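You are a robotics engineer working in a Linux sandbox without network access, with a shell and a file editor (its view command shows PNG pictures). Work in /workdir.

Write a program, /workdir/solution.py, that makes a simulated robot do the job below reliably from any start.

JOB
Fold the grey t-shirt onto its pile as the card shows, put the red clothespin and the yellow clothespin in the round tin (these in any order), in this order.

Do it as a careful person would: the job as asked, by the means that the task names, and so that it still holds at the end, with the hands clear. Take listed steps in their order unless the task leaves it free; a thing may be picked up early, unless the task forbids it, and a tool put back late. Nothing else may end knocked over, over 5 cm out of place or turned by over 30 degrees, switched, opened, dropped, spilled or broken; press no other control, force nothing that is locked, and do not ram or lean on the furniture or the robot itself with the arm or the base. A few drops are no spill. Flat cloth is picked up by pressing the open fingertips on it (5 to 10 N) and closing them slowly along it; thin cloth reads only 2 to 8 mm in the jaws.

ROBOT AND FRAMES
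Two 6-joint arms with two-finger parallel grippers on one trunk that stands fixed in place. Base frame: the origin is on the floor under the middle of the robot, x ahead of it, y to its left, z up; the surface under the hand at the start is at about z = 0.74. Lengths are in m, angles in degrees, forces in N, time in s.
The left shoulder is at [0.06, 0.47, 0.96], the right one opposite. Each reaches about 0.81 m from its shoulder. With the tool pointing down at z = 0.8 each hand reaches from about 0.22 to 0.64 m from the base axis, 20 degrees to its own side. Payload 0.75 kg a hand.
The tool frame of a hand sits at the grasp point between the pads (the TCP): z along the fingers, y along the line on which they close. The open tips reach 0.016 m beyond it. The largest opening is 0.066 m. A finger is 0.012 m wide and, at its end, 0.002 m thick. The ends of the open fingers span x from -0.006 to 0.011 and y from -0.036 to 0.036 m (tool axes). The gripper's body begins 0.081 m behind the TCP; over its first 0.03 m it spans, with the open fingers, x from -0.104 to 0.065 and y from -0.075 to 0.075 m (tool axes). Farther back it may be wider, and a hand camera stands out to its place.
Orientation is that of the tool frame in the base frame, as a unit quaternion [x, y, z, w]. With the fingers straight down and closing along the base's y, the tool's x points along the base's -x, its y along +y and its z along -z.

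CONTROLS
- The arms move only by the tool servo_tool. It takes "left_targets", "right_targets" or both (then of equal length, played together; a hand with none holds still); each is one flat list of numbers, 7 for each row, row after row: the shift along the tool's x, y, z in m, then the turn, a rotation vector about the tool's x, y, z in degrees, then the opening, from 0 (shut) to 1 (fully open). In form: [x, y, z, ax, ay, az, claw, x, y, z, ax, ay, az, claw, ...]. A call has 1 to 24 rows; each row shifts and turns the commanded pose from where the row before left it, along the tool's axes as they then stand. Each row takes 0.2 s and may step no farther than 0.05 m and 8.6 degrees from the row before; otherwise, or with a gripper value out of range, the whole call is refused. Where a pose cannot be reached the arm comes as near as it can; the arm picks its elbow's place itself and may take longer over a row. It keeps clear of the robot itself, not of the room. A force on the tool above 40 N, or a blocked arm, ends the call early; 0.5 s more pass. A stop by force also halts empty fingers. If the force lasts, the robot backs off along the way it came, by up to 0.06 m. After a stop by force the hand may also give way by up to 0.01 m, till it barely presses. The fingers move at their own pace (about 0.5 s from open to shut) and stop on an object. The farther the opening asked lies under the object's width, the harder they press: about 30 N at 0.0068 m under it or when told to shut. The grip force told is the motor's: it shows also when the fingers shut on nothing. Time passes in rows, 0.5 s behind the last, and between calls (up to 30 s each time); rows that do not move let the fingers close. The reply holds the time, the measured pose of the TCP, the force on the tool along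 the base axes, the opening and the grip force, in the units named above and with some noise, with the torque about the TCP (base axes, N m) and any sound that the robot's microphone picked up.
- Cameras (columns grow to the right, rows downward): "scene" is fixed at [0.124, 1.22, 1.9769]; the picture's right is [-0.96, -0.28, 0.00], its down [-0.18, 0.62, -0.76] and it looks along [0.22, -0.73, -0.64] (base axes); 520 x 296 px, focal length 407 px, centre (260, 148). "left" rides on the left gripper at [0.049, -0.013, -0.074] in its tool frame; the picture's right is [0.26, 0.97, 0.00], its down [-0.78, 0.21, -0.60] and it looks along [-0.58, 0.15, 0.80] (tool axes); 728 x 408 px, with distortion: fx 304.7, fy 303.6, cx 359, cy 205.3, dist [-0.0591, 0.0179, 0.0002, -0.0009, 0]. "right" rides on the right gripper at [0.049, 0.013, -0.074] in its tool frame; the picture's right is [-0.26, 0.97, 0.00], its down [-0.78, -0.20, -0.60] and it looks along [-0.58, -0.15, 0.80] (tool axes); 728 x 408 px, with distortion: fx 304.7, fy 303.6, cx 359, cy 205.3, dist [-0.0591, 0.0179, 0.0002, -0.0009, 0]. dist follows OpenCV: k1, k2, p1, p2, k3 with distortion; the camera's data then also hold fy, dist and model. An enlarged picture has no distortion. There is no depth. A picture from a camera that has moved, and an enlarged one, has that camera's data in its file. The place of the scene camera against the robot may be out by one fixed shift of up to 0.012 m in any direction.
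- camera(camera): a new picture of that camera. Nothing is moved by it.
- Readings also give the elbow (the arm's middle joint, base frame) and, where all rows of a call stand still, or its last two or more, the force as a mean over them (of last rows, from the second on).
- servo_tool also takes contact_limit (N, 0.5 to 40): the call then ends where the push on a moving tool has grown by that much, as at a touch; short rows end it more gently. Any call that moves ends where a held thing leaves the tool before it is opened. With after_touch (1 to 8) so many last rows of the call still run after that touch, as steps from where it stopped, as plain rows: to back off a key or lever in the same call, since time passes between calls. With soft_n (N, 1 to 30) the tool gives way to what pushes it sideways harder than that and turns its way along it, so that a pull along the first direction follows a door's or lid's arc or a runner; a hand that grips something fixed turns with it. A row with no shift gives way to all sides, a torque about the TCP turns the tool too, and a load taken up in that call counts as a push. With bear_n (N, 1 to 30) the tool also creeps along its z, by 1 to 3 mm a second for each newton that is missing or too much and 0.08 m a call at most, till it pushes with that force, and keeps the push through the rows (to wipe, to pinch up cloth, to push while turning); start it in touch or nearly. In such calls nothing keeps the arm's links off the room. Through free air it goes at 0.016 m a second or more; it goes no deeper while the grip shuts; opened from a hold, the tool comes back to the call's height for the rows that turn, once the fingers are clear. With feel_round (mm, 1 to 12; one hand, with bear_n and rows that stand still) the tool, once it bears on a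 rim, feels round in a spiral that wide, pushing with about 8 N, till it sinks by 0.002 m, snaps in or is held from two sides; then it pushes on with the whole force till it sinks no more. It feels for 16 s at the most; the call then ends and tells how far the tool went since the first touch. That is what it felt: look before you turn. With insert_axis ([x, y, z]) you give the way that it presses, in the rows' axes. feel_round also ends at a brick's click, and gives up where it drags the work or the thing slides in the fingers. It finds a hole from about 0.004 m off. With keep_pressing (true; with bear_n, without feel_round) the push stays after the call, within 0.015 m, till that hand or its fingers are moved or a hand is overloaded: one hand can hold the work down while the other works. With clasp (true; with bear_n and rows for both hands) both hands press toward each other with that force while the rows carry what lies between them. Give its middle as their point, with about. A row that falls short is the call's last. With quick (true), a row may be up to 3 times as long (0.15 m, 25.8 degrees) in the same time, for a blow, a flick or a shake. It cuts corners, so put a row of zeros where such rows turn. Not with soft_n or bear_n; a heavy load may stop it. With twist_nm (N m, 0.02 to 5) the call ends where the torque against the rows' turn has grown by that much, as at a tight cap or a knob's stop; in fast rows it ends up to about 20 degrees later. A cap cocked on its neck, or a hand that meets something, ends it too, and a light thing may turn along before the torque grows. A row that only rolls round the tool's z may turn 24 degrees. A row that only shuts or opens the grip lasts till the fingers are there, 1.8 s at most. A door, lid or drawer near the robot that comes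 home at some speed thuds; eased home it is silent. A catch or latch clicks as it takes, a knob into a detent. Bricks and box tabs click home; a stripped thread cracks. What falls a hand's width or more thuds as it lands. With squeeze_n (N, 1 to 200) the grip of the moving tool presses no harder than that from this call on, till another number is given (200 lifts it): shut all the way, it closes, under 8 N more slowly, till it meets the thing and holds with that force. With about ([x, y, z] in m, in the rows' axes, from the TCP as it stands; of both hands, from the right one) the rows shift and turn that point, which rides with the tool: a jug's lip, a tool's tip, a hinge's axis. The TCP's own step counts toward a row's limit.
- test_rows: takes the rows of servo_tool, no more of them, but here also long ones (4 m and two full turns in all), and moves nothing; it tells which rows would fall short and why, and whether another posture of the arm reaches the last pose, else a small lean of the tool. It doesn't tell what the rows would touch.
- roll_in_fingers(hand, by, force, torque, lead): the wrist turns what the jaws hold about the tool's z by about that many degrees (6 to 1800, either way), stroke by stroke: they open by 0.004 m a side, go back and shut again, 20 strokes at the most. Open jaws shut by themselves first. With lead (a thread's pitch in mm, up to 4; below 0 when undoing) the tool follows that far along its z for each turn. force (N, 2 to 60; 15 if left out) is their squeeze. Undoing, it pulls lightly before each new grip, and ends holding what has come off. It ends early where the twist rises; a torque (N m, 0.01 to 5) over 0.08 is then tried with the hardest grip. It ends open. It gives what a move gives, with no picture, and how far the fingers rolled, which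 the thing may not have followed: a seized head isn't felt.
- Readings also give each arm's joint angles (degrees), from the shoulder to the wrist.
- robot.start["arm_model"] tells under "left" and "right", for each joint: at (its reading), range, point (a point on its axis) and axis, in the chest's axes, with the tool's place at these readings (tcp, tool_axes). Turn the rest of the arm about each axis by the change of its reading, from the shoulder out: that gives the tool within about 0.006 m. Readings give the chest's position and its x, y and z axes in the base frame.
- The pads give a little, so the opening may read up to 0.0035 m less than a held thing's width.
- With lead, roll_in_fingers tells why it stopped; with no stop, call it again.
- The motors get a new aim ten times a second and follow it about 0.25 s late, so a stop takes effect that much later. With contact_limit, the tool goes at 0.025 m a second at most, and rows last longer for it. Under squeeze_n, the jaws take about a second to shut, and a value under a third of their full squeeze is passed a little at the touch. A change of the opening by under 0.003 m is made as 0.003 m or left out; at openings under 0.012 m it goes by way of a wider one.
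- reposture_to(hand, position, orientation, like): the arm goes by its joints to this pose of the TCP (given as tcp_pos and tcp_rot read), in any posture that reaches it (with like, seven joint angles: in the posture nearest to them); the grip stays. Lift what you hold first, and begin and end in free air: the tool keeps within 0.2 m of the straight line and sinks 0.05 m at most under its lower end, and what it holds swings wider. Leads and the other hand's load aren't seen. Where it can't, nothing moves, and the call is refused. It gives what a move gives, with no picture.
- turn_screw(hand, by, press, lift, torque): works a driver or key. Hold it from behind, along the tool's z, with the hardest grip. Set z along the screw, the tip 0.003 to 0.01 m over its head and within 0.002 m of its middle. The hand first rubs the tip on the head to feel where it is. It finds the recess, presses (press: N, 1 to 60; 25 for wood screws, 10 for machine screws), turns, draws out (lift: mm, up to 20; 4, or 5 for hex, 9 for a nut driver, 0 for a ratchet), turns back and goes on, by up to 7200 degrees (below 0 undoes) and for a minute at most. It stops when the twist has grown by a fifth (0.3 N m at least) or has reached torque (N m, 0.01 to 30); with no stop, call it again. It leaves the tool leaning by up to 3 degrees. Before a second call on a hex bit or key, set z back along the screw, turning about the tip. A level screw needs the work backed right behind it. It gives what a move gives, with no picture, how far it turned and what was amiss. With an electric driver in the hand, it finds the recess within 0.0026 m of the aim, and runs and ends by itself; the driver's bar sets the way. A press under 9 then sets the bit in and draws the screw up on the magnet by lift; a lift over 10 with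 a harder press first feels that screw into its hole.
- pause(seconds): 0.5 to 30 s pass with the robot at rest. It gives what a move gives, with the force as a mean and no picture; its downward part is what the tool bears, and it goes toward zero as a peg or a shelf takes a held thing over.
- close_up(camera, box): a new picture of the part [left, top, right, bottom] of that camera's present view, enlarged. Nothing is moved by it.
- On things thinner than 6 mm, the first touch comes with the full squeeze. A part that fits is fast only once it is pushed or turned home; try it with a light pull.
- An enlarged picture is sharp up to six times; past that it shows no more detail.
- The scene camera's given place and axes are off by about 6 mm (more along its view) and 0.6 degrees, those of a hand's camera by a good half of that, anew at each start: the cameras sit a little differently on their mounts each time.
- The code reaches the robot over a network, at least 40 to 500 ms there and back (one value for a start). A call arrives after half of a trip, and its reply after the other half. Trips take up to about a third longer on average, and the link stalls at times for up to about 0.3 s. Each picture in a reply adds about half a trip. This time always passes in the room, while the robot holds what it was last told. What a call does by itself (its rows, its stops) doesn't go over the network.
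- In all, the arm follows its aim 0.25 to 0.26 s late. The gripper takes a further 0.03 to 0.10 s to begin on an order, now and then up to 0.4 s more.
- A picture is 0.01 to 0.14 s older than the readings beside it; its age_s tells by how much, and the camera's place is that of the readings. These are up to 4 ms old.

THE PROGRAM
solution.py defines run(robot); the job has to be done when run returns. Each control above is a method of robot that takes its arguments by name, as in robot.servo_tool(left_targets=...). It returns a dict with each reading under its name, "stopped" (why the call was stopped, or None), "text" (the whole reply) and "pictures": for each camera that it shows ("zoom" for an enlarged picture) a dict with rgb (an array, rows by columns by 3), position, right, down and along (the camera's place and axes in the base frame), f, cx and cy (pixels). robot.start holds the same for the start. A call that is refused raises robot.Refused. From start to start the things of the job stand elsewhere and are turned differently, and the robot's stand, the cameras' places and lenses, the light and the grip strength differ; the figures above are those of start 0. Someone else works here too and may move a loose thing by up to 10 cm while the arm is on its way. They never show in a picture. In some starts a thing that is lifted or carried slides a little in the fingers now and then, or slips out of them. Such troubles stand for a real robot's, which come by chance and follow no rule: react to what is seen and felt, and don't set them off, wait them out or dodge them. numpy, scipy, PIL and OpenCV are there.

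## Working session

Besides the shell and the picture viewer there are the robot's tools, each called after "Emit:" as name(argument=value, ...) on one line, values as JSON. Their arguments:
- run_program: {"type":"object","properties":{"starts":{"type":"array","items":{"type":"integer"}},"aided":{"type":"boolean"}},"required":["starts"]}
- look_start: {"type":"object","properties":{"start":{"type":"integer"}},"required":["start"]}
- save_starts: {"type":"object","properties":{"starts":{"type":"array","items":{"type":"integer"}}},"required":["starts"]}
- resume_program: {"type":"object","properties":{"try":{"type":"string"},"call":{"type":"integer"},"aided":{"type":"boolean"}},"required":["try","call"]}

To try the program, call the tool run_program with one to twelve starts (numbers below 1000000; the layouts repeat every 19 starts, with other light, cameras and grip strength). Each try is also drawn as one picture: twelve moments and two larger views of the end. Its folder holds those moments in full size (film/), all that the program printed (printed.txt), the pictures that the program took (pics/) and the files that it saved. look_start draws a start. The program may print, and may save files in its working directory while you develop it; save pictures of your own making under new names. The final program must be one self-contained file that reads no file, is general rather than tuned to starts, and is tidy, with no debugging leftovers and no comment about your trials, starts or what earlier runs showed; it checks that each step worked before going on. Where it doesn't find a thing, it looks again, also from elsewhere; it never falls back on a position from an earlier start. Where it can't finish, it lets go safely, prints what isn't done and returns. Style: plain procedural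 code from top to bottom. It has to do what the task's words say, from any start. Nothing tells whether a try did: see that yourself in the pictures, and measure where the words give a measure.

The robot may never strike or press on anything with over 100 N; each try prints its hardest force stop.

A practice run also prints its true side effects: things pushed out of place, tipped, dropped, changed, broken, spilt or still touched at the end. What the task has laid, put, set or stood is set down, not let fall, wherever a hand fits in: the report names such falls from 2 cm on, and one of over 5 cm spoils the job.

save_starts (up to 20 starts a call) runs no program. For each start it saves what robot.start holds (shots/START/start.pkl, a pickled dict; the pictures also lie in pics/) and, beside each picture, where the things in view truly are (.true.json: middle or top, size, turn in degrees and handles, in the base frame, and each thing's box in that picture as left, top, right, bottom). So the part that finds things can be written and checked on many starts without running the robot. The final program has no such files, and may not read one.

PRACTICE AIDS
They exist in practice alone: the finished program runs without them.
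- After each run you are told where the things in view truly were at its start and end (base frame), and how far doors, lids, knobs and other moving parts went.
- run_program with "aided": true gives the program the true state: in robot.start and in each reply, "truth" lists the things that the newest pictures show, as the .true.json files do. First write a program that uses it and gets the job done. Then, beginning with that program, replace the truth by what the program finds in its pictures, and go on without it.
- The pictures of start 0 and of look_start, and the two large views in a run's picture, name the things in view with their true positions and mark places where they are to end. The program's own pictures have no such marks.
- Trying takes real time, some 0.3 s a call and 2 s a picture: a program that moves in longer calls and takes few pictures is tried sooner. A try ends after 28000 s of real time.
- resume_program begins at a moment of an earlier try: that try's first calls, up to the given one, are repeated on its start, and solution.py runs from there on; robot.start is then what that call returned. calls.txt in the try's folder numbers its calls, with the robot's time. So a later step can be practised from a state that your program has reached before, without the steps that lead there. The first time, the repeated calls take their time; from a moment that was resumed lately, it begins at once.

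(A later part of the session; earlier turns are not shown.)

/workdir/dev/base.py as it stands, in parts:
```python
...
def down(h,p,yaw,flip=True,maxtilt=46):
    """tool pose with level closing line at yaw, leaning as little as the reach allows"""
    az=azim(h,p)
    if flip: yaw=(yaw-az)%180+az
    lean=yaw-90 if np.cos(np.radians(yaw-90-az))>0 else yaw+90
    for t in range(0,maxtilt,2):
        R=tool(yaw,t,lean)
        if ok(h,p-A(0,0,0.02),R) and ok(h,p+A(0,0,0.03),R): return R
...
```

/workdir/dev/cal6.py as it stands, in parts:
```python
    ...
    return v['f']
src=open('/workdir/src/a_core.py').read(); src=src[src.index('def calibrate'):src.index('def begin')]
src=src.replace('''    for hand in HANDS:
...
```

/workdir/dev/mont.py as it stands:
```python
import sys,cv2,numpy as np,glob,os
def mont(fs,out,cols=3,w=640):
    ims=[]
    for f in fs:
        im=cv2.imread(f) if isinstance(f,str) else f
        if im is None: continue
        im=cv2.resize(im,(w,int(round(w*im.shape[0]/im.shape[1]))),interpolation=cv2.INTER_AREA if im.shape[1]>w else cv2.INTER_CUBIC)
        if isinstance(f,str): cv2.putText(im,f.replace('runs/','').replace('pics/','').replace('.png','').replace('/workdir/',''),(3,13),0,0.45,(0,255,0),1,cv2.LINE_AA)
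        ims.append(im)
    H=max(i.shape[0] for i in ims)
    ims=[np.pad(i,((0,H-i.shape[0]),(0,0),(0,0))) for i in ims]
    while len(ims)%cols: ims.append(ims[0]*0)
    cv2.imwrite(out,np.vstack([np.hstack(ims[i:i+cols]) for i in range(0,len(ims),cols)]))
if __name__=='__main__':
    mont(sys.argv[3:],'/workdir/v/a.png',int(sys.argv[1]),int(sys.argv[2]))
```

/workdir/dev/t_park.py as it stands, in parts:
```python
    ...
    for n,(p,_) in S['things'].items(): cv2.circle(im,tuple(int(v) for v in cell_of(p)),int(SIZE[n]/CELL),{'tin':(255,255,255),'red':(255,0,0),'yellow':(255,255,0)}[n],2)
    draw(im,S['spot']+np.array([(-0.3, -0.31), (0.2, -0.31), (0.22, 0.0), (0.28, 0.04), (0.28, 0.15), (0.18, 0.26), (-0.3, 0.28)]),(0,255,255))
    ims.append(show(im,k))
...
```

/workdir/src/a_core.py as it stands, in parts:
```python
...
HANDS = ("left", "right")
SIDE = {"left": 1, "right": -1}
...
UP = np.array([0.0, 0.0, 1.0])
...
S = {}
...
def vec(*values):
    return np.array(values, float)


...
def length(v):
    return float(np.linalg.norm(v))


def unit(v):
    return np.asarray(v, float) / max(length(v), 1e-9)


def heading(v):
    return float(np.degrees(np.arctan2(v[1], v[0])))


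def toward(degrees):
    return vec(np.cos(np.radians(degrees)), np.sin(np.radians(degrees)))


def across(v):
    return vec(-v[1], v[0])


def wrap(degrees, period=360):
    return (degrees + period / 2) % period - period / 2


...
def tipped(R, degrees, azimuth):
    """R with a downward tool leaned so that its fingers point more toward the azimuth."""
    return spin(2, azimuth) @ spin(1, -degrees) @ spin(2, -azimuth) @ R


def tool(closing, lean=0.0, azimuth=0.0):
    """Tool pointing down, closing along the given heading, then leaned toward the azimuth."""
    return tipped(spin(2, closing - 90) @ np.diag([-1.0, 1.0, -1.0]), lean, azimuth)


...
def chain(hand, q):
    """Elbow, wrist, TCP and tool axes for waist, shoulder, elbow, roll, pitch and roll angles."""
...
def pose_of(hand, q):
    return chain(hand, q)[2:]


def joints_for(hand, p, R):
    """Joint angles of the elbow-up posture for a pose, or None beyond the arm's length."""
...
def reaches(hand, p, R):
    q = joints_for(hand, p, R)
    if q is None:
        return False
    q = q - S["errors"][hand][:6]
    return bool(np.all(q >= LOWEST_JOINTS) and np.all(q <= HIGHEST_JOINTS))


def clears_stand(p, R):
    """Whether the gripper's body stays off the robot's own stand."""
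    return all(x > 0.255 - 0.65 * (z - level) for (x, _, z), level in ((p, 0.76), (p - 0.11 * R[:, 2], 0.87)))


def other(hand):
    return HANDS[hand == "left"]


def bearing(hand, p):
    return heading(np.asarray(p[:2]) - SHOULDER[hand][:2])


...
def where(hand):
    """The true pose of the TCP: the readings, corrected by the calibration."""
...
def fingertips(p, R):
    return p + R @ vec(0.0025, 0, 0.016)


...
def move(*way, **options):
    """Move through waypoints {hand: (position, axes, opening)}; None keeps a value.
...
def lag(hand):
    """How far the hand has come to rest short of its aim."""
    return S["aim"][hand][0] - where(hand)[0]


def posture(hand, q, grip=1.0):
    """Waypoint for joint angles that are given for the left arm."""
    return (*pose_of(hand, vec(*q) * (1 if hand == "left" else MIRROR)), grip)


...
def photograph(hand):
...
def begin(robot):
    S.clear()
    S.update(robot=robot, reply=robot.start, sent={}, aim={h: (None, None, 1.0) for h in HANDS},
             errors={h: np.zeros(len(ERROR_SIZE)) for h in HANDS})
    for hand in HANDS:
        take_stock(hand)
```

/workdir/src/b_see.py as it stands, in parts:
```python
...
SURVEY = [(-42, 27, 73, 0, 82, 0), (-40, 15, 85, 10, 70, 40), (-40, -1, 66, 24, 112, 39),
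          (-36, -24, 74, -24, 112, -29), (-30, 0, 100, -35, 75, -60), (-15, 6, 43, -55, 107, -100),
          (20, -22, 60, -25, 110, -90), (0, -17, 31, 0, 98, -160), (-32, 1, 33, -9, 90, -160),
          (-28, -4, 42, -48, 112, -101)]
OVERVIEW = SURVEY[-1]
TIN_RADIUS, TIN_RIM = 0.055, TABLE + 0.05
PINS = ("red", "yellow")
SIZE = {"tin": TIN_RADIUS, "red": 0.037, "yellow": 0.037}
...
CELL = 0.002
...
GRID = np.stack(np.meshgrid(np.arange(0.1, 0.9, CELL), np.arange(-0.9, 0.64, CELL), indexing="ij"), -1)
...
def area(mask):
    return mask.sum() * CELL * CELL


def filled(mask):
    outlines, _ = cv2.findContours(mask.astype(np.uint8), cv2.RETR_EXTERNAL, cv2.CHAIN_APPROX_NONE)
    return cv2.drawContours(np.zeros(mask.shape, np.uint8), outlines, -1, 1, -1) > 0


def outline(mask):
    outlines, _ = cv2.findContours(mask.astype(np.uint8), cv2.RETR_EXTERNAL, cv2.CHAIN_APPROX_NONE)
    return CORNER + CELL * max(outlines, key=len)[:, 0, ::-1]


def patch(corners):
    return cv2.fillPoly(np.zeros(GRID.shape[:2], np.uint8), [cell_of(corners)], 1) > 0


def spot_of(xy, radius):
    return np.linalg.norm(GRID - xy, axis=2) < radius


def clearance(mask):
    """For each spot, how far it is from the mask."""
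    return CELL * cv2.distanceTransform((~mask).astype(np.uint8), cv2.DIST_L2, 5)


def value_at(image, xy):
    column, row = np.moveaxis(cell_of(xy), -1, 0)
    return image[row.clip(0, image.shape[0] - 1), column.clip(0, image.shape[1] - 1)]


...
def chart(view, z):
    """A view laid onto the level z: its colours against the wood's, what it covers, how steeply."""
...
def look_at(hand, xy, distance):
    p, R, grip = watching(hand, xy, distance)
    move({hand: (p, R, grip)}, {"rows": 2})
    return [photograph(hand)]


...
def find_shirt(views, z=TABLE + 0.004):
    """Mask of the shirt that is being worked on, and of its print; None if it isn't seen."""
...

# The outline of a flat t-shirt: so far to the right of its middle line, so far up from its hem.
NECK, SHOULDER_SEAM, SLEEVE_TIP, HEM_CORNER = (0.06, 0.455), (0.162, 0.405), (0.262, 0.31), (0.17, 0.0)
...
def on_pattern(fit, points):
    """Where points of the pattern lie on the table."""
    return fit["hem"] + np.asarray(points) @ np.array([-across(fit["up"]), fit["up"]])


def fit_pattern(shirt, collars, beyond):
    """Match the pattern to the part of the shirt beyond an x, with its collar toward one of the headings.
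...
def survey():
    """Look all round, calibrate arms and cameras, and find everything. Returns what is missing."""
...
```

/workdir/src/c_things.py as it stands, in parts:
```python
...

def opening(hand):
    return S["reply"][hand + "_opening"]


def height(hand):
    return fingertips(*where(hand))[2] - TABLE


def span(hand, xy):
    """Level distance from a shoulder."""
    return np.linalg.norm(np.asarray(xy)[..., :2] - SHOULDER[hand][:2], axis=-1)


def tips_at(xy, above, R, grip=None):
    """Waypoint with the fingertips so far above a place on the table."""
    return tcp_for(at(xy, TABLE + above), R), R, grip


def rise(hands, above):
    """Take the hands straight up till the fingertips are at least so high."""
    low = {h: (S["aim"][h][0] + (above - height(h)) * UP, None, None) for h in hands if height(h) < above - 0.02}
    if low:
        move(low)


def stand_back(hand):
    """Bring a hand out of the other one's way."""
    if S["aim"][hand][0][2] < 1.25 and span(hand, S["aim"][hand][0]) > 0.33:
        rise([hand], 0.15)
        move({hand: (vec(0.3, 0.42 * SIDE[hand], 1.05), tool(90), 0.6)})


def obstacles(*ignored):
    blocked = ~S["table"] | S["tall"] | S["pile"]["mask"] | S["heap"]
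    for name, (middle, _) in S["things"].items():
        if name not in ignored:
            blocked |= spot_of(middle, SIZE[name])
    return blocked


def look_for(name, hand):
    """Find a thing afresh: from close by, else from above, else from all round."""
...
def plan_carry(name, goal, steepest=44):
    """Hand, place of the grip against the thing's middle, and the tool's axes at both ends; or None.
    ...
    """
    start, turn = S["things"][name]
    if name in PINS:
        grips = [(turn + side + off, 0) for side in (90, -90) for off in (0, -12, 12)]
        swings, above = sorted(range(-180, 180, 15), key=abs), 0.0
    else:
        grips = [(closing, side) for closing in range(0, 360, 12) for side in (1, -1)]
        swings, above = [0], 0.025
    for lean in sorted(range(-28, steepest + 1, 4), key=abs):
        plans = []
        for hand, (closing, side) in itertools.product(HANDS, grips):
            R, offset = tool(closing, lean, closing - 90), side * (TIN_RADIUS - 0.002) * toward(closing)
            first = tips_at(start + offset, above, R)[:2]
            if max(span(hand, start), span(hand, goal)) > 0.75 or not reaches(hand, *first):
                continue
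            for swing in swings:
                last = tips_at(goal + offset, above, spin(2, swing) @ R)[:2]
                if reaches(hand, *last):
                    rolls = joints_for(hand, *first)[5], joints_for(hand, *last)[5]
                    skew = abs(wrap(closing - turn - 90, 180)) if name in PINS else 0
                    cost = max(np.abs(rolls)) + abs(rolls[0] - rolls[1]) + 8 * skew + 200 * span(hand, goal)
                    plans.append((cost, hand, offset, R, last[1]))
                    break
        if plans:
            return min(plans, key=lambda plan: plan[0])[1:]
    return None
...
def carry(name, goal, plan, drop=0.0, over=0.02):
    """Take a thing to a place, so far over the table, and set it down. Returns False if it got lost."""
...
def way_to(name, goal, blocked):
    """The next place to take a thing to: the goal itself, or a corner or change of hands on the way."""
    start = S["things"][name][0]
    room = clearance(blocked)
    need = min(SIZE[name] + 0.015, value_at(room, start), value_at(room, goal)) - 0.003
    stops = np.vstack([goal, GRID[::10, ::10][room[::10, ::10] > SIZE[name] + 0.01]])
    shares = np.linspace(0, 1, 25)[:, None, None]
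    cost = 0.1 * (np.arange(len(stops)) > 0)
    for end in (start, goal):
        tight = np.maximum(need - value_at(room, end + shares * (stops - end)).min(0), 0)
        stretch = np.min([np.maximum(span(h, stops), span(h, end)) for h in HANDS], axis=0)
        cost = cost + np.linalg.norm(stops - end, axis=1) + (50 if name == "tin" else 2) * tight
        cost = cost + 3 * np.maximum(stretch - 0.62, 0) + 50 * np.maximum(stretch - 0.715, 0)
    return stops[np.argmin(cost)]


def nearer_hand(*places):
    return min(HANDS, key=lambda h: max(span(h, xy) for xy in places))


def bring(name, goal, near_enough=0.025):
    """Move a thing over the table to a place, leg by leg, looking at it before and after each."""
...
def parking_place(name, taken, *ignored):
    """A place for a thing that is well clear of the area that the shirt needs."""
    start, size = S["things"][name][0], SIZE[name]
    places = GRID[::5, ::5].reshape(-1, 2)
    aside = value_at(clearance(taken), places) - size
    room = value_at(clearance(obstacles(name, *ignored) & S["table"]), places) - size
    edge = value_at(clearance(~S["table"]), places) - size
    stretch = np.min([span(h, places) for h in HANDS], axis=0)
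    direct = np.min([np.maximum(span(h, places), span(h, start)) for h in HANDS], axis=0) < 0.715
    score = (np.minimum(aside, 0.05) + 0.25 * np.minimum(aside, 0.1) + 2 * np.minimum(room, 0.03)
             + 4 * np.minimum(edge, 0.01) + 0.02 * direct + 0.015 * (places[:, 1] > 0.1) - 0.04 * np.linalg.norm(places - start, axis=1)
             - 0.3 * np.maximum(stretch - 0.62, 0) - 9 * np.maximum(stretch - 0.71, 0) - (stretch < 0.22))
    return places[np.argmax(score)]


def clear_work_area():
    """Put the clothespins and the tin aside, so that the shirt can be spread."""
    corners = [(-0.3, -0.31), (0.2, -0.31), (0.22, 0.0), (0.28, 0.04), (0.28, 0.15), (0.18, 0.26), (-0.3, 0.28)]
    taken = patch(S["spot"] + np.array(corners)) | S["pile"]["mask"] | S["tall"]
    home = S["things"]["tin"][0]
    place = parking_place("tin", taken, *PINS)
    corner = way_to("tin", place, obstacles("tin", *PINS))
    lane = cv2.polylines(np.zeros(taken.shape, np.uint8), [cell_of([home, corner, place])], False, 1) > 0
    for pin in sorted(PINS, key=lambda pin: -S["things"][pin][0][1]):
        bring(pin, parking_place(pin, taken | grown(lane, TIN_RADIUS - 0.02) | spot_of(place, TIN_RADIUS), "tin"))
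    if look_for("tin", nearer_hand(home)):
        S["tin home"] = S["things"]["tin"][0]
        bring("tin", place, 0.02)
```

```bash
cd /workdir; python3 - <<'E'
s=open('src/a_core.py').read()
s=s.replace('''    return all(x > 0.255 - 0.65 * (z - level) for (x, _, z), level in ((p, 0.76), (p - 0.11 * R[:, 2], 0.87)))
''','''    x, _, z = p - 0.11 * R[:, 2]
    return p[0] > 0.21 and x > 0.255 - 0.65 * (z - 0.87)
''')
open('src/a_core.py','w').write(s)

s=open('src/b_see.py').read()
s=s.replace('''OVERVIEW = SURVEY[-1]
''','''OVERVIEW = SURVEY[-1]
ASIDE = (10, *OVERVIEW[1:])
''')
open('src/b_see.py','w').write(s)

s=open('src/c_things.py').read()
s=s.replace('''    if S["aim"][hand][0][2] < 1.25 and span(hand, S["aim"][hand][0]) > 0.33:
        rise([hand], 0.15)
        move({hand: (vec(0.3, 0.42 * SIDE[hand], 1.05), tool(90), 0.6)})
''','''    if SIDE[hand] * S["aim"][hand][0][1] < 0.36 or height(hand) < 0.12:
        rise([hand], 0.15)
        move({hand: (vec(0.3, 0.42 * SIDE[hand], 1.05), tool(90), 1.0)})
''')
s=s.replace('''            if max(span(hand, start), span(hand, goal)) > 0.75 or not reaches(hand, *first):
                continue''','''            if max(span(hand, start), span(hand, goal)) > 0.75 or not (reaches(hand, *first) and clears_stand(*first)):
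                continue''')
s=s.replace("                if reaches(hand, *last):","                if reaches(hand, *last) and clears_stand(*last):")
s=s.replace('''    stops = np.vstack([goal, GRID[::10, ::10][room[::10, ::10] > SIZE[name] + 0.01]])
''','''    open_places = (room > SIZE[name] + 0.01) & (GRID[..., 0] > 0.28) & ~spot_of(start, 0.08)
    stops = np.vstack([goal, GRID[::10, ::10][open_places[::10, ::10]]])
''')
s=s.replace('(50 if name == "tin" else 2) * tight','(50 if name == "tin" else 0.5) * tight')
s=s.replace('''    places = GRID[::5, ::5].reshape(-1, 2)
''','''    places = GRID[::5, ::5][GRID[::5, ::5, 0] > 0.28]
''')
s=s.replace('''    corners = [(-0.3, -0.31), (0.2, -0.31), (0.22, 0.0), (0.28, 0.04), (0.28, 0.15), (0.18, 0.26), (-0.3, 0.28)]
    taken = patch(S["spot"] + np.array(corners)) | S["pile"]["mask"] | S["tall"]
''','''    taken = patch(WORK_AREA + (0, S["spot"][1])) | S["pile"]["mask"] | S["tall"]
''')
s=s.replace('''def opening(hand):''','''WORK_AREA = np.array([(0.1, -0.31), (0.6, -0.31), (0.72, -0.22), (0.72, 0.16), (0.58, 0.26), (0.1, 0.29)])


def opening(hand):''')
open('src/c_things.py','w').write(s)
s=open('dev/t_park.py').read()
s=s.replace("S['spot']+np.array([(-0.3, -0.31), (0.2, -0.31), (0.22, 0.0), (0.28, 0.04), (0.28, 0.15), (0.18, 0.26), (-0.3, 0.28)])","WORK_AREA+(0,S['spot'][1])")
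open('dev/t_park.py','w').write(s)
E
python3 dev/t_park.py; python3 - <<'E'
exec(open('/workdir/dev/ld.py').read())
for q in (OVERVIEW,ASIDE,SURVEY[6],SURVEY[7]): print(chain('left',vec(*q))[:3], chain('left',vec(*q))[3][:,2])
E
```

```text
0 [-1.  0.] [1. 3.] [ 0. -1.] 1.1 | y l 0 0.02; r l 0 0.02; t l 0 0.02; 0.1
1 [0. 0.] [ 1. -3.] [-0. -1.] 1.1 | y l 4 0.02; y r 0 0.02; r r 12 0.11; t l 0 0.02; t l 8 0.02; 0.2
2 [2. 0.] [ 1. -1.] [ 2. -3.] 1.2 | y r 0 0.11; t l 0 0.02; t l 4 0.02; 0.7
3 [3. 0.] [0. 2.] [1. 1.] 1.2 | y l 4 0.02; y l 4 0.02; y l 28 0.02; r r 0 0.11; t r 8 0.02; 0.2
4 [-4. -3.] [-3.  2.] [-8. -2.] 1.2 | r r 16 0.11; y r 0 0.02; y r 16 0.11; t r 12 0.02; t r 0 0.02; 0.3
5 [4. 0.] [ 4. -2.] [ 5. -1.] 1.2 | r l 0 0.11; r r 0 0.11; y r 0 0.11; t r 32 0.02; 0.3
6 [ 2. -4.] [3. 3.] [ 2. -1.] 1.2 | r l 0 0.02; y l 0 0.02; t l 0 0.02; 0.1
7 [-5.  1.] [-6.  4.] [-5.  3.] 1.3 | r l 4 0.02; r l 4 0.02; r l 16 0.02; r l 32 0.02; y r 16 0.11; t r 4 0.02; t r 0 0.02; t r 0 0.02; 0.3
8 [ 7. -5.] [ 6. -7.] [ 6. -6.] 1.3 | r r 16 0.11; y r 0 0.11; t l 0 0.02; t l 12 0.02; 0.2
9 [2. 2.] [6. 2.] [1. 3.] 1.2 | y l 0 0.02; r l 0 0.02; t l 0 0.02; 0.1
10 [ 7. -5.] [ 5. -6.] [ 9. -1.] 1.2 | y r 8 0.11; r r 0 0.11; t l 0 0.02; t r 0 0.02; 0.2
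11 [5. 1.] [5. 4.] [6. 1.] 1.3 | r r 16 0.02; y r 0 0.11; t l 20 0.02; 0.2
12 [-2. -4.] [-3. -2.] [-2. -1.] 1.1 | y l 0 0.02; r l 0 0.02; t l 0 0.02; 0.1
13 [2. 3.] [1. 1.] [2. 2.] 1.2 | y l 0 0.02; r l 0 0.02; t l 0 0.02; 0.1
14 [-7. -2.] [-9. -1.] [-7. -2.] 1.2 | y l 0 0.02; r r 8 0.11; t l 16 0.02; 0.2
15 [-3.  4.] [-3.  3.] [-6. -1.] 1.2 | y l 0 0.02; r l 0 0.11; t l 0 0.02; 0.1
16 [ 2. -1.] [4. 1.] [ 2. -1.] 1.2 | r l 0 0.02; y l 0 0.02; t l 0 0.02; 0.1
17 [ 0. -2.] [ 1. -1.] [-1. -0.] 1.2 | r l 0 0.02; r l 4 0.02; r l 28 0.02; y r 0 0.11; t l 0 0.02; t r 0 0.02; 0.3
18 [12.  3.] [11.  0.] [12. -1.] 1.4 | r l 0 0.02; y l 0 0.02; t l 0 0.02; 0.2
(array([0.094, 0.452, 1.263]), array([0.257, 0.365, 1.5  ]), array([0.238, 0.219, 1.364])) [-0.095 -0.73  -0.677]
(array([0.098, 0.477, 1.263]), array([0.28 , 0.509, 1.5  ]), array([0.355, 0.382, 1.364])) [ 0.374 -0.634 -0.677]
(array([0.007, 0.451, 1.261]), array([0.18 , 0.514, 1.497]), array([0.294, 0.471, 1.338])) [ 0.569 -0.216 -0.794]
(array([0.03 , 0.47 , 1.264]), array([0.102, 0.47 , 1.556]), array([0.288, 0.47 , 1.481])) [ 0.927  0.    -0.375]
```

View /workdir/v/a.png

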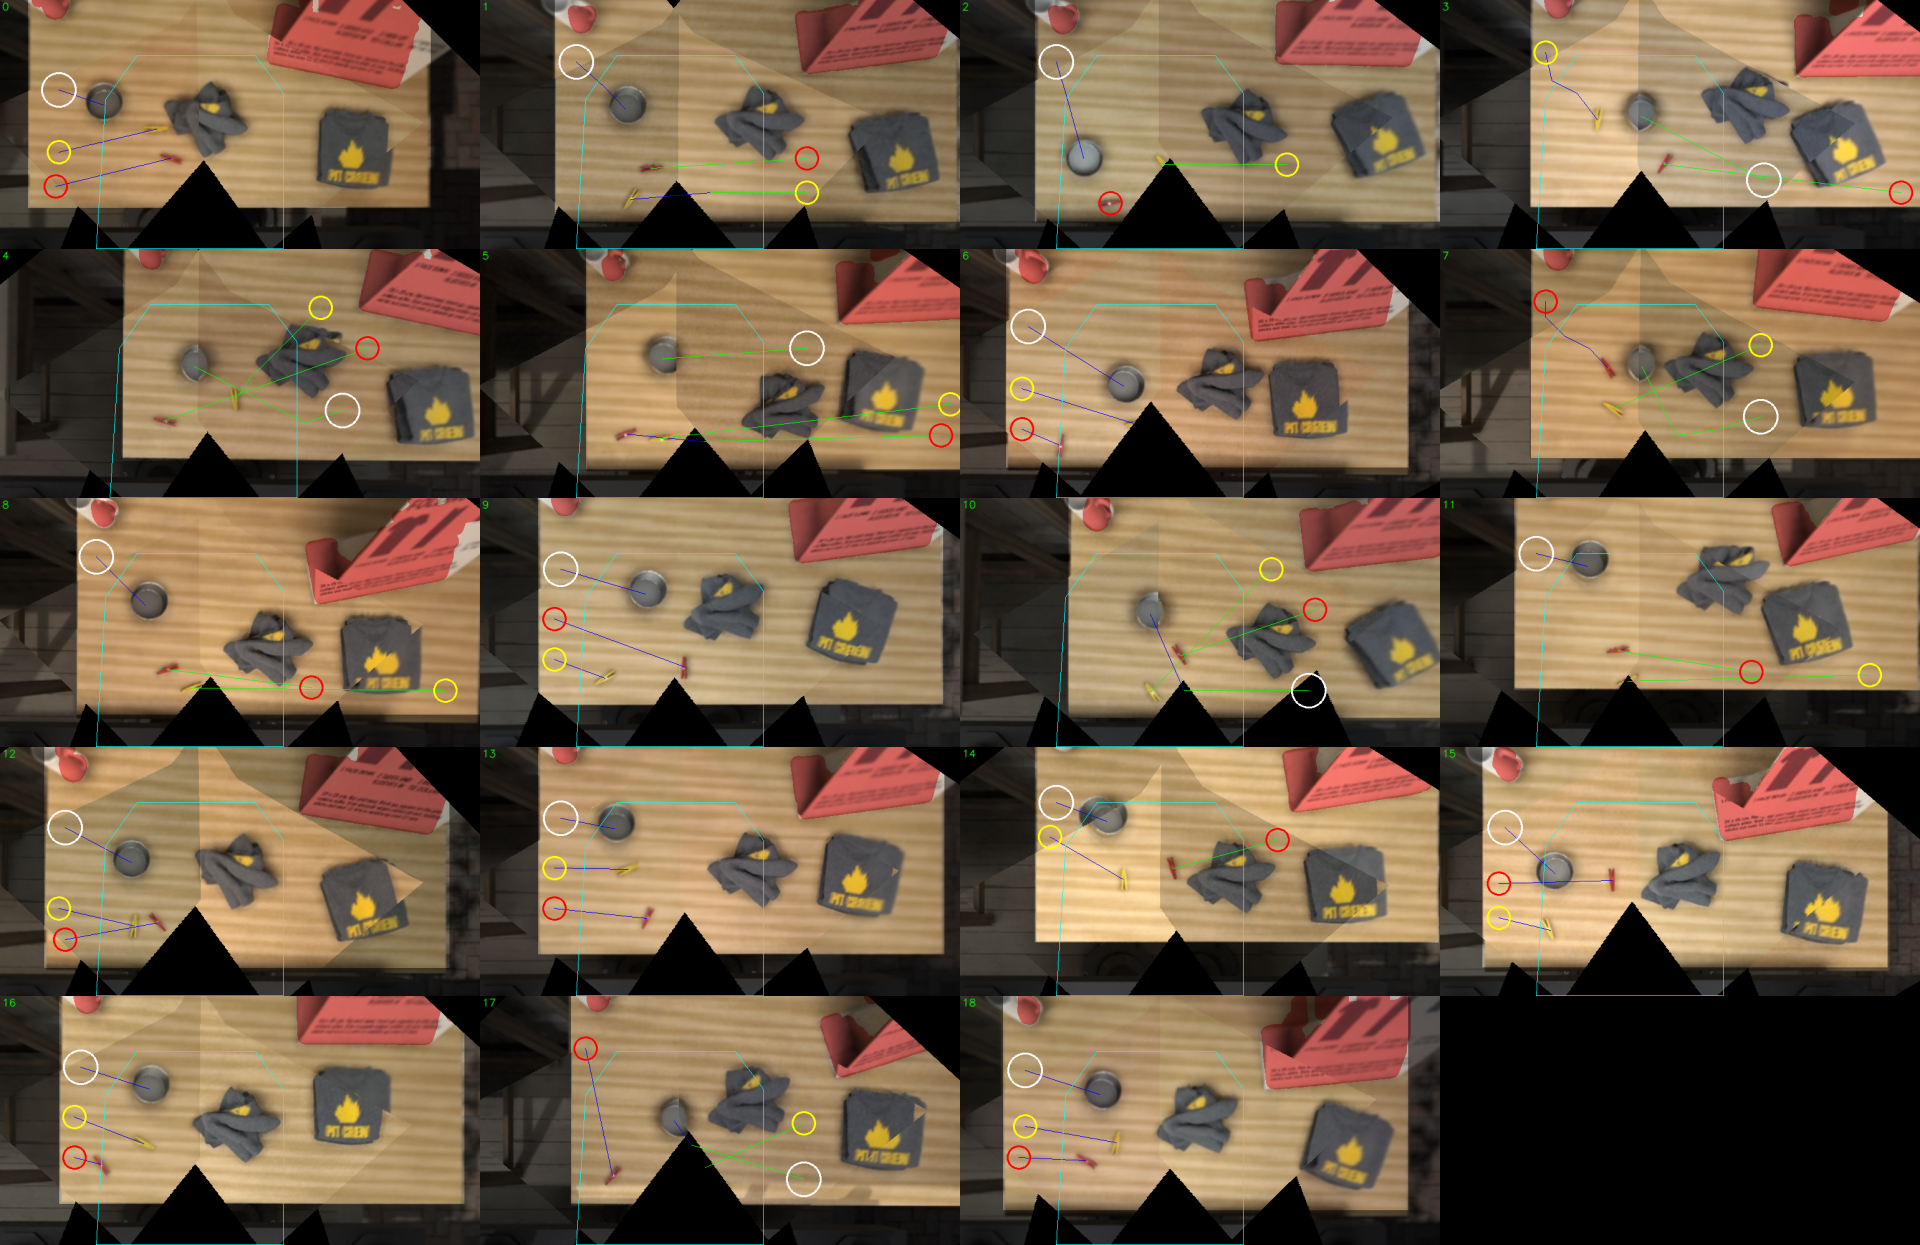

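```bash
cd /workdir; python3 - <<'E'
s=open('src/c_things.py').read()
s=s.replace('''    for lean in sorted(range(-28, steepest + 1, 4), key=abs):
        plans = []''','''    for tilt, lean in itertools.product((0, 8, 14), sorted(range(-28, steepest + 1, 4), key=abs)):
        plans = []''')
s=s.replace('''            R, offset = tool(closing, lean, closing - 90), side * (TIN_RADIUS - 0.002) * toward(closing)
''','''            R = tipped(tool(closing, lean, closing - 90), tilt, 180)
            offset = side * (TIN_RADIUS - 0.002) * toward(closing)
''')
s=s.replace('''    cost = 0.1 * (np.arange(len(stops)) > 0)
''','''    cost = 0.1 + 3 * np.maximum(np.min([span(h, stops) for h in HANDS], axis=0) - 0.6, 0)
    cost[0] = 0
''')
s=s.replace('''        cost = cost + 3 * np.maximum(stretch - 0.62, 0) + 50 * np.maximum(stretch - 0.715, 0)
''','''        cost = cost + np.maximum(stretch - 0.62, 0) + 50 * np.maximum(stretch - 0.715, 0)
''')
s=s.replace('''    places = GRID[::5, ::5][GRID[::5, ::5, 0] > 0.28]
''','''    places = GRID[::5, ::5][np.all(GRID[::5, ::5] > (0.28, -0.81), axis=2)]
''')
s=s.replace('''    score = (np.minimum(aside, 0.05) + 0.25 * np.minimum(aside, 0.1) + 2 * np.minimum(room, 0.03)
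             + 4 * np.minimum(edge, 0.01) + 0.02 * direct + 0.015 * (places[:, 1] > 0.1) - 0.04 * np.linalg.norm(places - start, axis=1)
''','''    score = (np.minimum(aside, 0.05) + 0.25 * np.minimum(aside, 0.1) + 2 * np.minimum(room, 0.03)
             + 4 * np.minimum(edge, 0.01) + 0.02 * direct + 0.015 * (places[:, 1] > 0.1)
             - 0.04 * np.linalg.norm(places - start, axis=1)
''')
s+='''

def is_in_tin(pin):
    """Look down into the tin for a clothespin."""
    middle = S["things"]["tin"][0]
    hand = nearer_hand(middle)
    stand_back(other(hand))
    c = chart(look_at(hand, middle, 0.36)[0], TIN_RIM)
    return area(c[pin] & c["seen"] & spot_of(middle, TIN_RADIUS)) > 0.0001


def put_in_tin(pin, onto):
    """Set a clothespin down in the tin, on a floor so high; it changes hands on the way if need be."""
    for _ in range(5):
        if not look_for(pin, nearer_hand(S["things"][pin][0])):
            return is_in_tin(pin)
        plan = plan_carry(pin, S["things"]["tin"][0], steepest=28)
        if plan is None:
            bring(pin, handover_place(pin))
            continue
        if not look_for("tin", plan[0]) or not look_for(pin, plan[0]):
            continue
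        plan = plan_carry(pin, S["things"]["tin"][0], steepest=28)
        if plan and carry(pin, S["things"]["tin"][0], plan, drop=onto, over=0.1) and is_in_tin(pin):
            return True
    return False


def handover_place(pin):
    """A free place for a clothespin from which the hand nearer to the tin can take it upright."""
    hand, start = nearer_hand(S["things"]["tin"][0]), S["things"][pin][0]
    places = GRID[::5, ::5][GRID[::5, ::5, 0] > 0.29]
    room = value_at(clearance(obstacles(pin)), places)
    cost = np.maximum(span(hand, places), span(nearer_hand(start), places)) + 5 * np.maximum(0.08 - room, 0)
    return places[np.argmin(cost + (np.linalg.norm(places - start, axis=1) < 0.04))]
'''
open('src/c_things.py','w').write(s)
E
cat > src/d_cloth.py <<'E'
# ---------------------------------------------------------------- handling cloth

JOINT_STIFFNESS = vec(150, 150, 150, 50, 50, 50)


def pinch_axes(hand, xy, closing, slack):
    """Tool axes for a pinch: the closing line level and near a heading, the tool as upright as can be."""
    choices = []
    outward = xy + 0.008 * toward(bearing(hand, xy))
    for off, flip in itertools.product(range(-slack, slack + 1, 10), (0, 180)):
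        turn = closing + off + flip
        for lean in sorted(range(-27, 40, 3), key=abs):
            R = tool(turn, lean, turn - 90)
            p = tips_at(outward, 0.0, R)[0]
            if reaches(hand, p, R) and clears_stand(tips_at(xy, -0.01, R)[0], R):
                choices.append((abs(lean) + 0.3 * abs(off) + 0.12 * abs(joints_for(hand, p, R)[5]), R))
                break
    return min(choices, key=lambda choice: choice[0])[1] if choices else None


def pressing(hand, p, R, force):
    """The change of aim that makes the soft arm press its fingertips straight down."""
    q, step = joints_for(hand, p, R), 0.01
    slope = np.array([fingertips(*pose_of(hand, q + e)) - fingertips(p, R) for e in step * np.eye(6)]) / np.radians(step)
    give = slope.T @ (slope[:, 2] / JOINT_STIFFNESS)
    return -give / give[2] * np.clip(force * give[2], 0.002 * force, 0.004 * force)


def holds(*hands):
    return all(0.0012 < opening(h) < 0.02 for h in hands)


def try_pinch(grips, width, force, floor):
    axes = {h: pinch_axes(h, *grip) for h, grip in grips.items()}
    if any(R is None for R in axes.values()):
        return

    def level(above):
        return {h: tips_at(grips[h][0], floor + above, axes[h], width) for h in grips}

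    if not move(*[level(0.11)] * (max(height(h) for h in grips) > floor + 0.07), level(0.04), level(0.022)):
        return
    press = {}
    for h in grips:
        p = level(0.0)[h][0]
        press[h] = p + np.clip(lag(h), -0.012, 0.012) + pressing(h, p, axes[h], force)
        S["closing"][h] = heading(axes[h][:2, 1])
    lift = dict({h: (level(0.03)[h][0], None, 0.0) for h in grips}, rows=2)
    if not move(dict({h: (press[h] + 0.002 * UP, None, None) for h in grips}, rows=3), {"rows": 1},
                dict({h: (press[h], None, 0.1) for h in grips}, rows=5), {h: (None, None, 0.0) for h in grips}, lift):
        move({h: (None, None, 0.0) for h in grips}, lift)


def pinch(grips, width=0.6, floor=0.0):
    """Press open fingertips on the cloth at {hand: (place, closing heading, slack)}, shut them slowly, lift a little."""
    for more, force in ((0.0, 6.0), (0.15, 8.0)):
        try_pinch(grips, min(width + more, 1.0), force, floor)
        grips = {h: grip for h, grip in grips.items() if not holds(h)}
        if not grips:
            return True
    return False


def held_at(hand, xy, above):
    return tips_at(xy, above, tool(S["closing"][hand]))


def tips_of(hand):
    return fingertips(*where(hand))[:2]


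def let_go(*hands):
    """Open the fingers and take them up out of the cloth."""
    out = {h: S["aim"][h][0] - 0.035 * S["aim"][h][1][:, 2] for h in hands}
    move(dict({h: (S["aim"][h][0] + 0.002 * UP, None, 0.4) for h in hands}, rows=2),
         dict({h: (out[h], None, None) for h in hands}, rows=2), {h: (out[h] + 0.09 * UP, None, None) for h in hands})


def put_down():
    """Lay whatever the hands still hold onto the middle of the table, and let go."""
    hands = [h for h in HANDS if holds(h)]
    if hands and max(height(h) for h in hands) > 0.08:
        move({h: held_at(h, (0.45, 0.1 * SIDE[h] * (len(hands) - 1)), 0.3) for h in hands},
             {h: held_at(h, (0.33, 0.1 * SIDE[h] * (len(hands) - 1)), 0.02) for h in hands})
    let_go(*[h for h in HANDS if opening(h) < 0.02 or height(h) < 0.08])


def just_inside(mask, point, inset=0.022):
    """A pinch a little way in from a point of the outline."""
    inward = unit(GRID[mask & spot_of(point, 0.05)].mean(0) - point)
    return point + inset * inward, heading(inward) + 90, 90


def outermost(mask, direction):
    points = outline(mask)
    return points[np.argmax(points @ toward(direction))]


def corner_near(shirt, fit, point, outward):
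    """The corner of the outline that answers to a point of the pattern."""
    points, expected = outline(shirt["mask"]), on_pattern(fit, point)
    outward = unit(on_pattern(fit, outward) - fit["hem"])
    return points[np.argmax(points @ outward - 8 * np.sum((points - expected) ** 2, axis=1))]


def lay(middle, width, depths, end):
    """Hang the shirt between both hands and draw it over the table toward the robot, which spreads it.

    It hangs down between the two depths; the hands end on the table at x = end.
    """
    def line(x, above):
        return {h: held_at(h, (x, middle + SIDE[h] * width / 2), above) for h in HANDS}

    knee = end + 1.35 * depths[0]
    return move(line(max(knee + 0.02, end + 1.1 * depths[1]), depths[1] + 0.03), {"rows": 2}) and holds(*HANDS) \
        and move(line(knee, depths[0]), line(end + 0.04, 0.045), dict(line(end, 0.015), rows=2)) and holds(*HANDS)


def turn_with_cloth(*hands):
    """The hands that have just taken hold are to turn as the line between the hands turns across the table."""
    for hand in hands:
        S["closing"][hand] += wrap(90 - heading(tips_of("left") - tips_of("right")))
E
cat > src/e_shirt.py <<'E'
# ---------------------------------------------------------------- spreading the shirt

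def near_end():
    return max(0.27, S["near"] + 0.015)


def take_both_ends(shirt):
    """Hang the shirt from the right hand by a corner and drag it out; the left hand takes its other end."""
    grip = just_inside(shirt["mask"], outermost(shirt["mask"], 85))
    if span("right", grip[0]) > 0.8:
        grip = just_inside(shirt["mask"], outermost(shirt["mask"], -90))
    if span("right", grip[0]) > 0.68:
        if not pinch({"left": grip}):
            return False
        move({"left": held_at("left", (0.37, 0.07), 0.05)}, {"left": held_at("left", (0.35, 0.07), 0.015)})
        let_go("left")
        shirt = see_shirt("right", aside="left")
        if shirt is None:
            return False
        grip = just_inside(shirt["mask"], outermost(shirt["mask"], 130))
    if not pinch({"right": grip}):
        return False
    if not move({"right": held_at("right", (0.42, 0.05), 0.59), "left": posture("left", ASIDE)}, {"rows": 3},
                {"right": held_at("right", (0.4, -0.33), 0.3), "left": posture("left", OVERVIEW), "step": 0.04}):
        return False
    shirt = see_shirt("left")
    if shirt is None or not holds("right"):
        return False
    tail = outermost(shirt["mask"], 90)
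    return tail[1] > -0.08 and pinch({"left": just_inside(shirt["mask"], tail)})


def lay_by_side():
    """Lay the shirt, held at a shoulder and a corner of the hem, with its collar to the left."""
    width = min(length(tips_of("left") - tips_of("right")), 0.42)
    if lay(S["spot"][1], max(width, 0.38), (0.3, 0.4), near_end()):
        let_go(*HANDS)


def open_out(shirt):
    """From a heap, lay the shirt again and again; each lay shows the corner that the next one needs.

    Held by a sleeve and the opposite hem corner it shows the other sleeve and its shoulder,
    and held by both sleeves it shows the hem.
    """
    if not take_both_ends(shirt):
        return
    free = "left"
    for _ in range(6):
        if not lay(min(0.04, S["left"] - 0.285), WIDE, (0.24, 0.31), near_end()):
            return
        let_go(free)
        shirt = see_shirt(free)
        if shirt is None or not holds(other(free)):
            return
        fits = {way: fit_pattern(shirt, range(way - 20, way + 21, 4), near_end() + 0.1) for way in (-45, 45, 180)}
        way = min(fits, key=lambda way: fits[way]["gap"])
        fit = fits[way]
        if fit["gap"] > 0.012 or fit["edge"] < 0.2:
            return
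        if way == 180:
            if free == "left":
                if not pinch({"left": just_inside(shirt["mask"], outermost(shirt["mask"], 90))}):
                    return
                let_go("right")
            hand, corner, free = "right", corner_near(shirt, fit, (-0.17, 0), (-1, -1)), "left"
        elif way == 45 and free == "left":
            if pinch({"left": just_inside(shirt["mask"], corner_near(shirt, fit, (0.09, 0.44), (0.44, 0.9)))}):
                turn_with_cloth("left")
                lay_by_side()
            return
        elif way == -45 * SIDE[free]:
            side = np.sign(way)
            hand, corner, free = free, corner_near(shirt, fit, vec(side, 1) * SLEEVE_TIP, (side, 0)), "right"
        else:
            return
        if not pinch({hand: just_inside(shirt["mask"], corner)}):
            return


def lay_over(shirt, fit):
    """Take the far shoulder and hem corner and lay the shirt again, which smooths it and turns it over."""
    shoulder, hem = corner_near(shirt, fit, (0.09, 0.44), (0.44, 0.9)), corner_near(shirt, fit, HEM_CORNER, (1, -1))
    if pinch({"left": just_inside(shirt["mask"], shoulder), "right": just_inside(shirt["mask"], hem)}):
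        turn_with_cloth(*HANDS)
        lay_by_side()


# ---------------------------------------------------------------- folding

WIDE = 0.52
FOLDED_WIDTH = 0.208


def in_pattern(fit, points):
    return (np.asarray(points) - fit["hem"]) @ np.array([-across(fit["up"]), fit["up"]]).T


def fold_near_side(shirt, fit):
    """Lift the shirt, which lies face up, by its far fold line and lay it face down with that side folded in."""
    line = on_pattern(fit, [(FOLDED_WIDTH / 2 - 0.003, along) for along in np.arange(-0.05, 0.5, CELL)])
    line = line[value_at(shirt["mask"], line)]
    shoulder, hem = line[-1] - 0.022 * fit["up"], line[0] + 0.018 * fit["up"]
    closing = heading(fit["up"]) + 90
    if not pinch({"left": (shoulder, closing, 10), "right": (hem, closing, 10)}):
        return False
    turn_with_cloth(*HANDS)
    if not lay(S["spot"][1] - 0.012, length(shoulder - hem), (0.25, 0.35), S["spot"][0] - 0.085):
        return False
    let_go(*HANDS)
    return True


def near_fold(shirt, fit):
    """Two points of the near fold, at the hem and at the shoulder; None if it isn't straight and in its place."""
    sideways, along = in_pattern(fit, outline(shirt["mask"])).T
    edge = (sideways < 0) & (along > 0.04) & (along < 0.39)
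    if edge.sum() < 100:
        return None
    line = np.polyfit(along[edge], sideways[edge], 1)
    ends = np.array([(np.polyval(line, a), a) for a in (0.0, 0.43)])
    crooked = np.percentile(np.abs(np.polyval(line, along[edge]) - sideways[edge]), 95)
    if crooked > 0.015 or np.abs(ends[:, 0] + FOLDED_WIDTH / 2).max() > 0.028:
        return None
    return on_pattern(fit, ends)


def fold_far_side(shirt, fit, near_edge):
    """Take the far sleeve and hem corner and fold them in."""
    inward = across(unit(near_edge[1] - near_edge[0]))
    corners = {"left": corner_near(shirt, fit, SLEEVE_TIP, (1, 0)), "right": corner_near(shirt, fit, HEM_CORNER, (1, -1))}
    grips = {h: just_inside(shirt["mask"], corner) for h, corner in corners.items()}
    grips["right"] = grips["right"][0], heading(inward), 10
    if not pinch(grips):
        return False
    arms = {h: (near_edge[0] - grips[h][0]) @ inward - FOLDED_WIDTH for h in HANDS}

    def swung(angle):
        c, s = toward(angle)
        return {h: held_at(h, grips[h][0] + arms[h] * (1 - c) * inward, 0.02 + 0.6 * s * arms[h]) for h in HANDS}

    if not move(*[dict(swung(angle), step=0.03) for angle in range(45, 181, 45)]) or not holds(*HANDS):
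        return False
    let_go(*HANDS)
    return True


def box_of(mask):
    """Middle, the way to the left end, length and width of the rectangle round a mask, and how well it is filled."""
    middle, size, angle = cv2.minAreaRect(outline(mask).astype(np.float32))
    turn = wrap(angle - 90, 90) + 90
    up = toward(turn)
    return {"middle": np.array(middle, float), "up": up, "length": np.ptp(outline(mask) @ up),
            "width": np.ptp(outline(mask) @ across(up)), "full": area(mask) / (size[0] * size[1])}


def end_of(mask, box, way):
    """The middle of the left (1) or right (-1) end of a folded shirt."""
    line = box["middle"] + way * np.arange(0, 0.3, CELL)[:, None] * box["up"]
    return line[value_at(mask, line)][-1]


def fold_hem(shirt):
    """Lift the hem, which draws the collar within reach, and lay it up to the collar."""
    box = box_of(shirt["mask"])
    up, hem = box["up"], end_of(shirt["mask"], box, -1)
    if not pinch({"right": (hem + 0.016 * up, heading(up), 0)}):
        return False
    top = hem + 0.01 * up
    if not move({"right": held_at("right", top, 0.25), "left": posture("left", OVERVIEW), "step": 0.035}):
        return False
    shirt = see_shirt("left")
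    if shirt is None or not holds("right"):
        return False
    points = GRID[shirt["mask"]]
    far = np.percentile(points @ up, 99.8)
    middle = np.median(points[np.abs(points @ up - far + 0.06) < 0.02] @ across(up))
    goal = (far - 0.045) * up + middle * across(up)
    arc = [{"right": held_at("right", top + share * (goal - top), above), "step": 0.03}
           for share, above in ((0.45, 0.19), (0.8, 0.1), (1.0, 0.025))]
    if not move(*arc) or not holds("right"):
        return False
    let_go("right")
    return True


PILE_TOP, PILE_LENGTH = 0.041, 0.235


def put_on_pile(shirt):
    """Take the folded shirt by its fold, turn it over as it hangs and draw it onto the pile."""
    box = box_of(shirt["mask"])
    up, fold = box["up"], end_of(shirt["mask"], box, -1)
    if not pinch({"right": (fold + 0.016 * up, heading(up), 0)}, width=0.75, floor=0.003):
        return False
    pile, collar = S["pile"]["middle"], S["pile"]["collar"]
    way = [{"right": held_at("right", fold + 0.08 * up, 0.17), "step": 0.035},
           {"right": held_at("right", fold + 0.1 * up, 0.33), "step": 0.035}]
    S["closing"]["right"] += wrap(heading(-collar) - heading(up))
    way += [{"right": held_at("right", pile + 0.17 * collar, PILE_TOP + 0.29), "step": 0.035}, {"rows": 3}]
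    if not move(*way) or not holds("right"):
        return False
    edge = pile - (PILE_LENGTH / 2 - 0.016) * collar
    move({"right": held_at("right", pile + 0.16 * collar, PILE_TOP + 0.2), "step": 0.03},
         {"right": held_at("right", edge + 0.03 * collar, PILE_TOP + 0.04), "step": 0.03})
    move({"right": held_at("right", edge + lag("right")[:2], PILE_TOP + 0.016), "step": 0.015})
    let_go("right")
    return True


def fold_shirt():
    """Spread the shirt, fold it as the card shows and put it on its pile."""
    for _ in range(8):
        put_down()
        shirt = see_shirt(*HANDS)
        if shirt is None:
            return False
        fit = fit_pattern(shirt, range(70, 115, 2), near_end() + 0.1)
        if fit["gap"] > 0.016 or fit["edge"] < 0.5:
            open_out(shirt)
        elif fit["gap"] > 0.007 or area(shirt["print"]) < 0.002:
            lay_over(shirt, fit)
        elif fold_near_side(shirt, fit) and finish_folding():
            return True
    return False


def finish_folding():
    shirt = see_shirt(*HANDS)
    if shirt is None:
        return False
    fit = fit_pattern(shirt, range(76, 105, 1), S["spot"][0] - 0.06)
    near_edge = near_fold(shirt, fit)
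    if near_edge is None or fit["gap"] > 0.008 or not fold_far_side(shirt, fit, near_edge):
        return False
    shirt = see_shirt(*HANDS)
    if shirt is None or not fold_hem(shirt):
        return False
    shirt = see_shirt(*HANDS)
    return shirt is not None and put_on_pile(shirt)
E
python3 - <<'E'
s=open('/workdir/src/b_see.py').read()
s=s.replace('''# The outline of a flat t-shirt''','''def see_shirt(*hands, aside=None):
    """Look at the shirt with these hands' cameras."""
    move({**{h: posture(h, OVERVIEW) for h in hands}, **({aside: posture(aside, ASIDE)} if aside else {})}, {"rows": 1})
    return find_shirt([photograph(h) for h in hands])


# The outline of a flat t-shirt''')
open('/workdir/src/b_see.py','w').write(s)
E
cat > src/f_run.py <<'E'
# ---------------------------------------------------------------- the job

def run(robot):
    begin(robot)
    missing = survey()
    if missing:
        print("Nothing done; not found:", ", ".join(missing))
        return
    clear_work_area()
    if not fold_shirt():
        print("The shirt is not folded onto its pile.")
    put_down()
    S["heap"] = S["pile"]["mask"]
    if "tin home" in S and not bring("tin", S["tin home"]):
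        print("The tin is not back in its place.")
    onto = 0.004
    for pin in PINS:
        if put_in_tin(pin, onto):
            del S["things"][pin]
            onto += 0.011
        else:
            print("The", pin, "clothespin is not in the tin.")
    rise(HANDS, 0.2)
E
sed -i 's/S.update(robot=robot, reply=robot.start, sent={}, aim/S.update(robot=robot, reply=robot.start, sent={}, closing={}, aim/' src/a_core.py
python3 dev/t_park.py
```

```text
0 [-1.  0.] [1. 3.] [ 0. -1.] 1.2 | y l 0 0.02; r l 0 0.02; t l 0 0.02; 0.2
1 [0. 0.] [ 1. -3.] [-0. -1.] 1.2 | y l 40 0.02; y r 0 0.02; r r 12 0.11; t l 8 0.02; 1.0
2 [2. 0.] [ 1. -1.] [ 2. -3.] 1.3 | r r 26 0.02; y r 0 0.11; t l 4 0.02; 0.2
3 [3. 0.] [0. 2.] [1. 1.] 1.2 | y l 28 0.02; r r 0 0.11; t r 8 0.02; 0.2
4 [-4. -3.] [-3.  2.] [-8. -2.] 1.2 | r r 16 0.11; y r 16 0.11; t r 12 0.02; t r 0 0.02; 0.2
5 [4. 0.] [ 4. -2.] [ 5. -1.] 1.2 | r r 36 0.11; y r 20 0.02; t r 32 0.02; 0.3
6 [ 2. -4.] [3. 3.] [ 2. -1.] 1.2 | r l 0 0.02; y l 0 0.02; t l 0 0.02; 0.2
7 [-5.  1.] [-6.  4.] [-5.  3.] 1.3 | r l 32 0.02; y r 16 0.11; t r 4 0.02; t r 0 0.02; t r 0 0.02; 0.3
8 [ 7. -5.] [ 6. -7.] [ 6. -6.] 1.2 | r r 16 0.11; y r 0 0.11; t l 12 0.02; 0.2
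9 [2. 2.] [6. 2.] [1. 3.] 1.3 | y l 0 0.02; r l 0 0.02; t l 0 0.02; 0.1
10 [ 7. -5.] [ 5. -6.] [ 9. -1.] 1.2 | y r 8 0.11; r r 0 0.11; t l 0 0.02; t r 0 0.02; 0.2
11 [5. 1.] [5. 4.] [6. 1.] 1.3 | r r 16 0.02; y r 0 0.11; t l 20 0.02; 0.2
12 [-2. -4.] [-3. -2.] [-2. -1.] 1.3 | y l 0 0.02; r l 0 0.02; t l 0 0.02; 0.2
13 [2. 3.] [1. 1.] [2. 2.] 1.2 | y l 0 0.02; r l 0 0.02; t l 0 0.02; 0.1
14 [-7. -2.] [-9. -1.] [-7. -2.] 1.3 | y l 0 0.02; r r 8 0.11; t l 16 0.02; 0.2
15 [-3.  4.] [-3.  3.] [-6. -1.] 1.3 | y l 0 0.02; r l 0 0.11; t l 0 0.02; 0.2
16 [ 2. -1.] [4. 1.] [ 2. -1.] 1.2 | r l 0 0.02; y l 0 0.02; t l 0 0.02; 0.2
17 [ 0. -2.] [ 1. -1.] [-1. -0.] 1.3 | r l 28 0.02; y r 0 0.11; t l 0 0.02; t r 0 0.02; 0.2
18 [12.  3.] [11.  0.] [12. -1.] 1.3 | r l 0 0.02; y l 0 0.02; t l 0 0.02; 0.2
```

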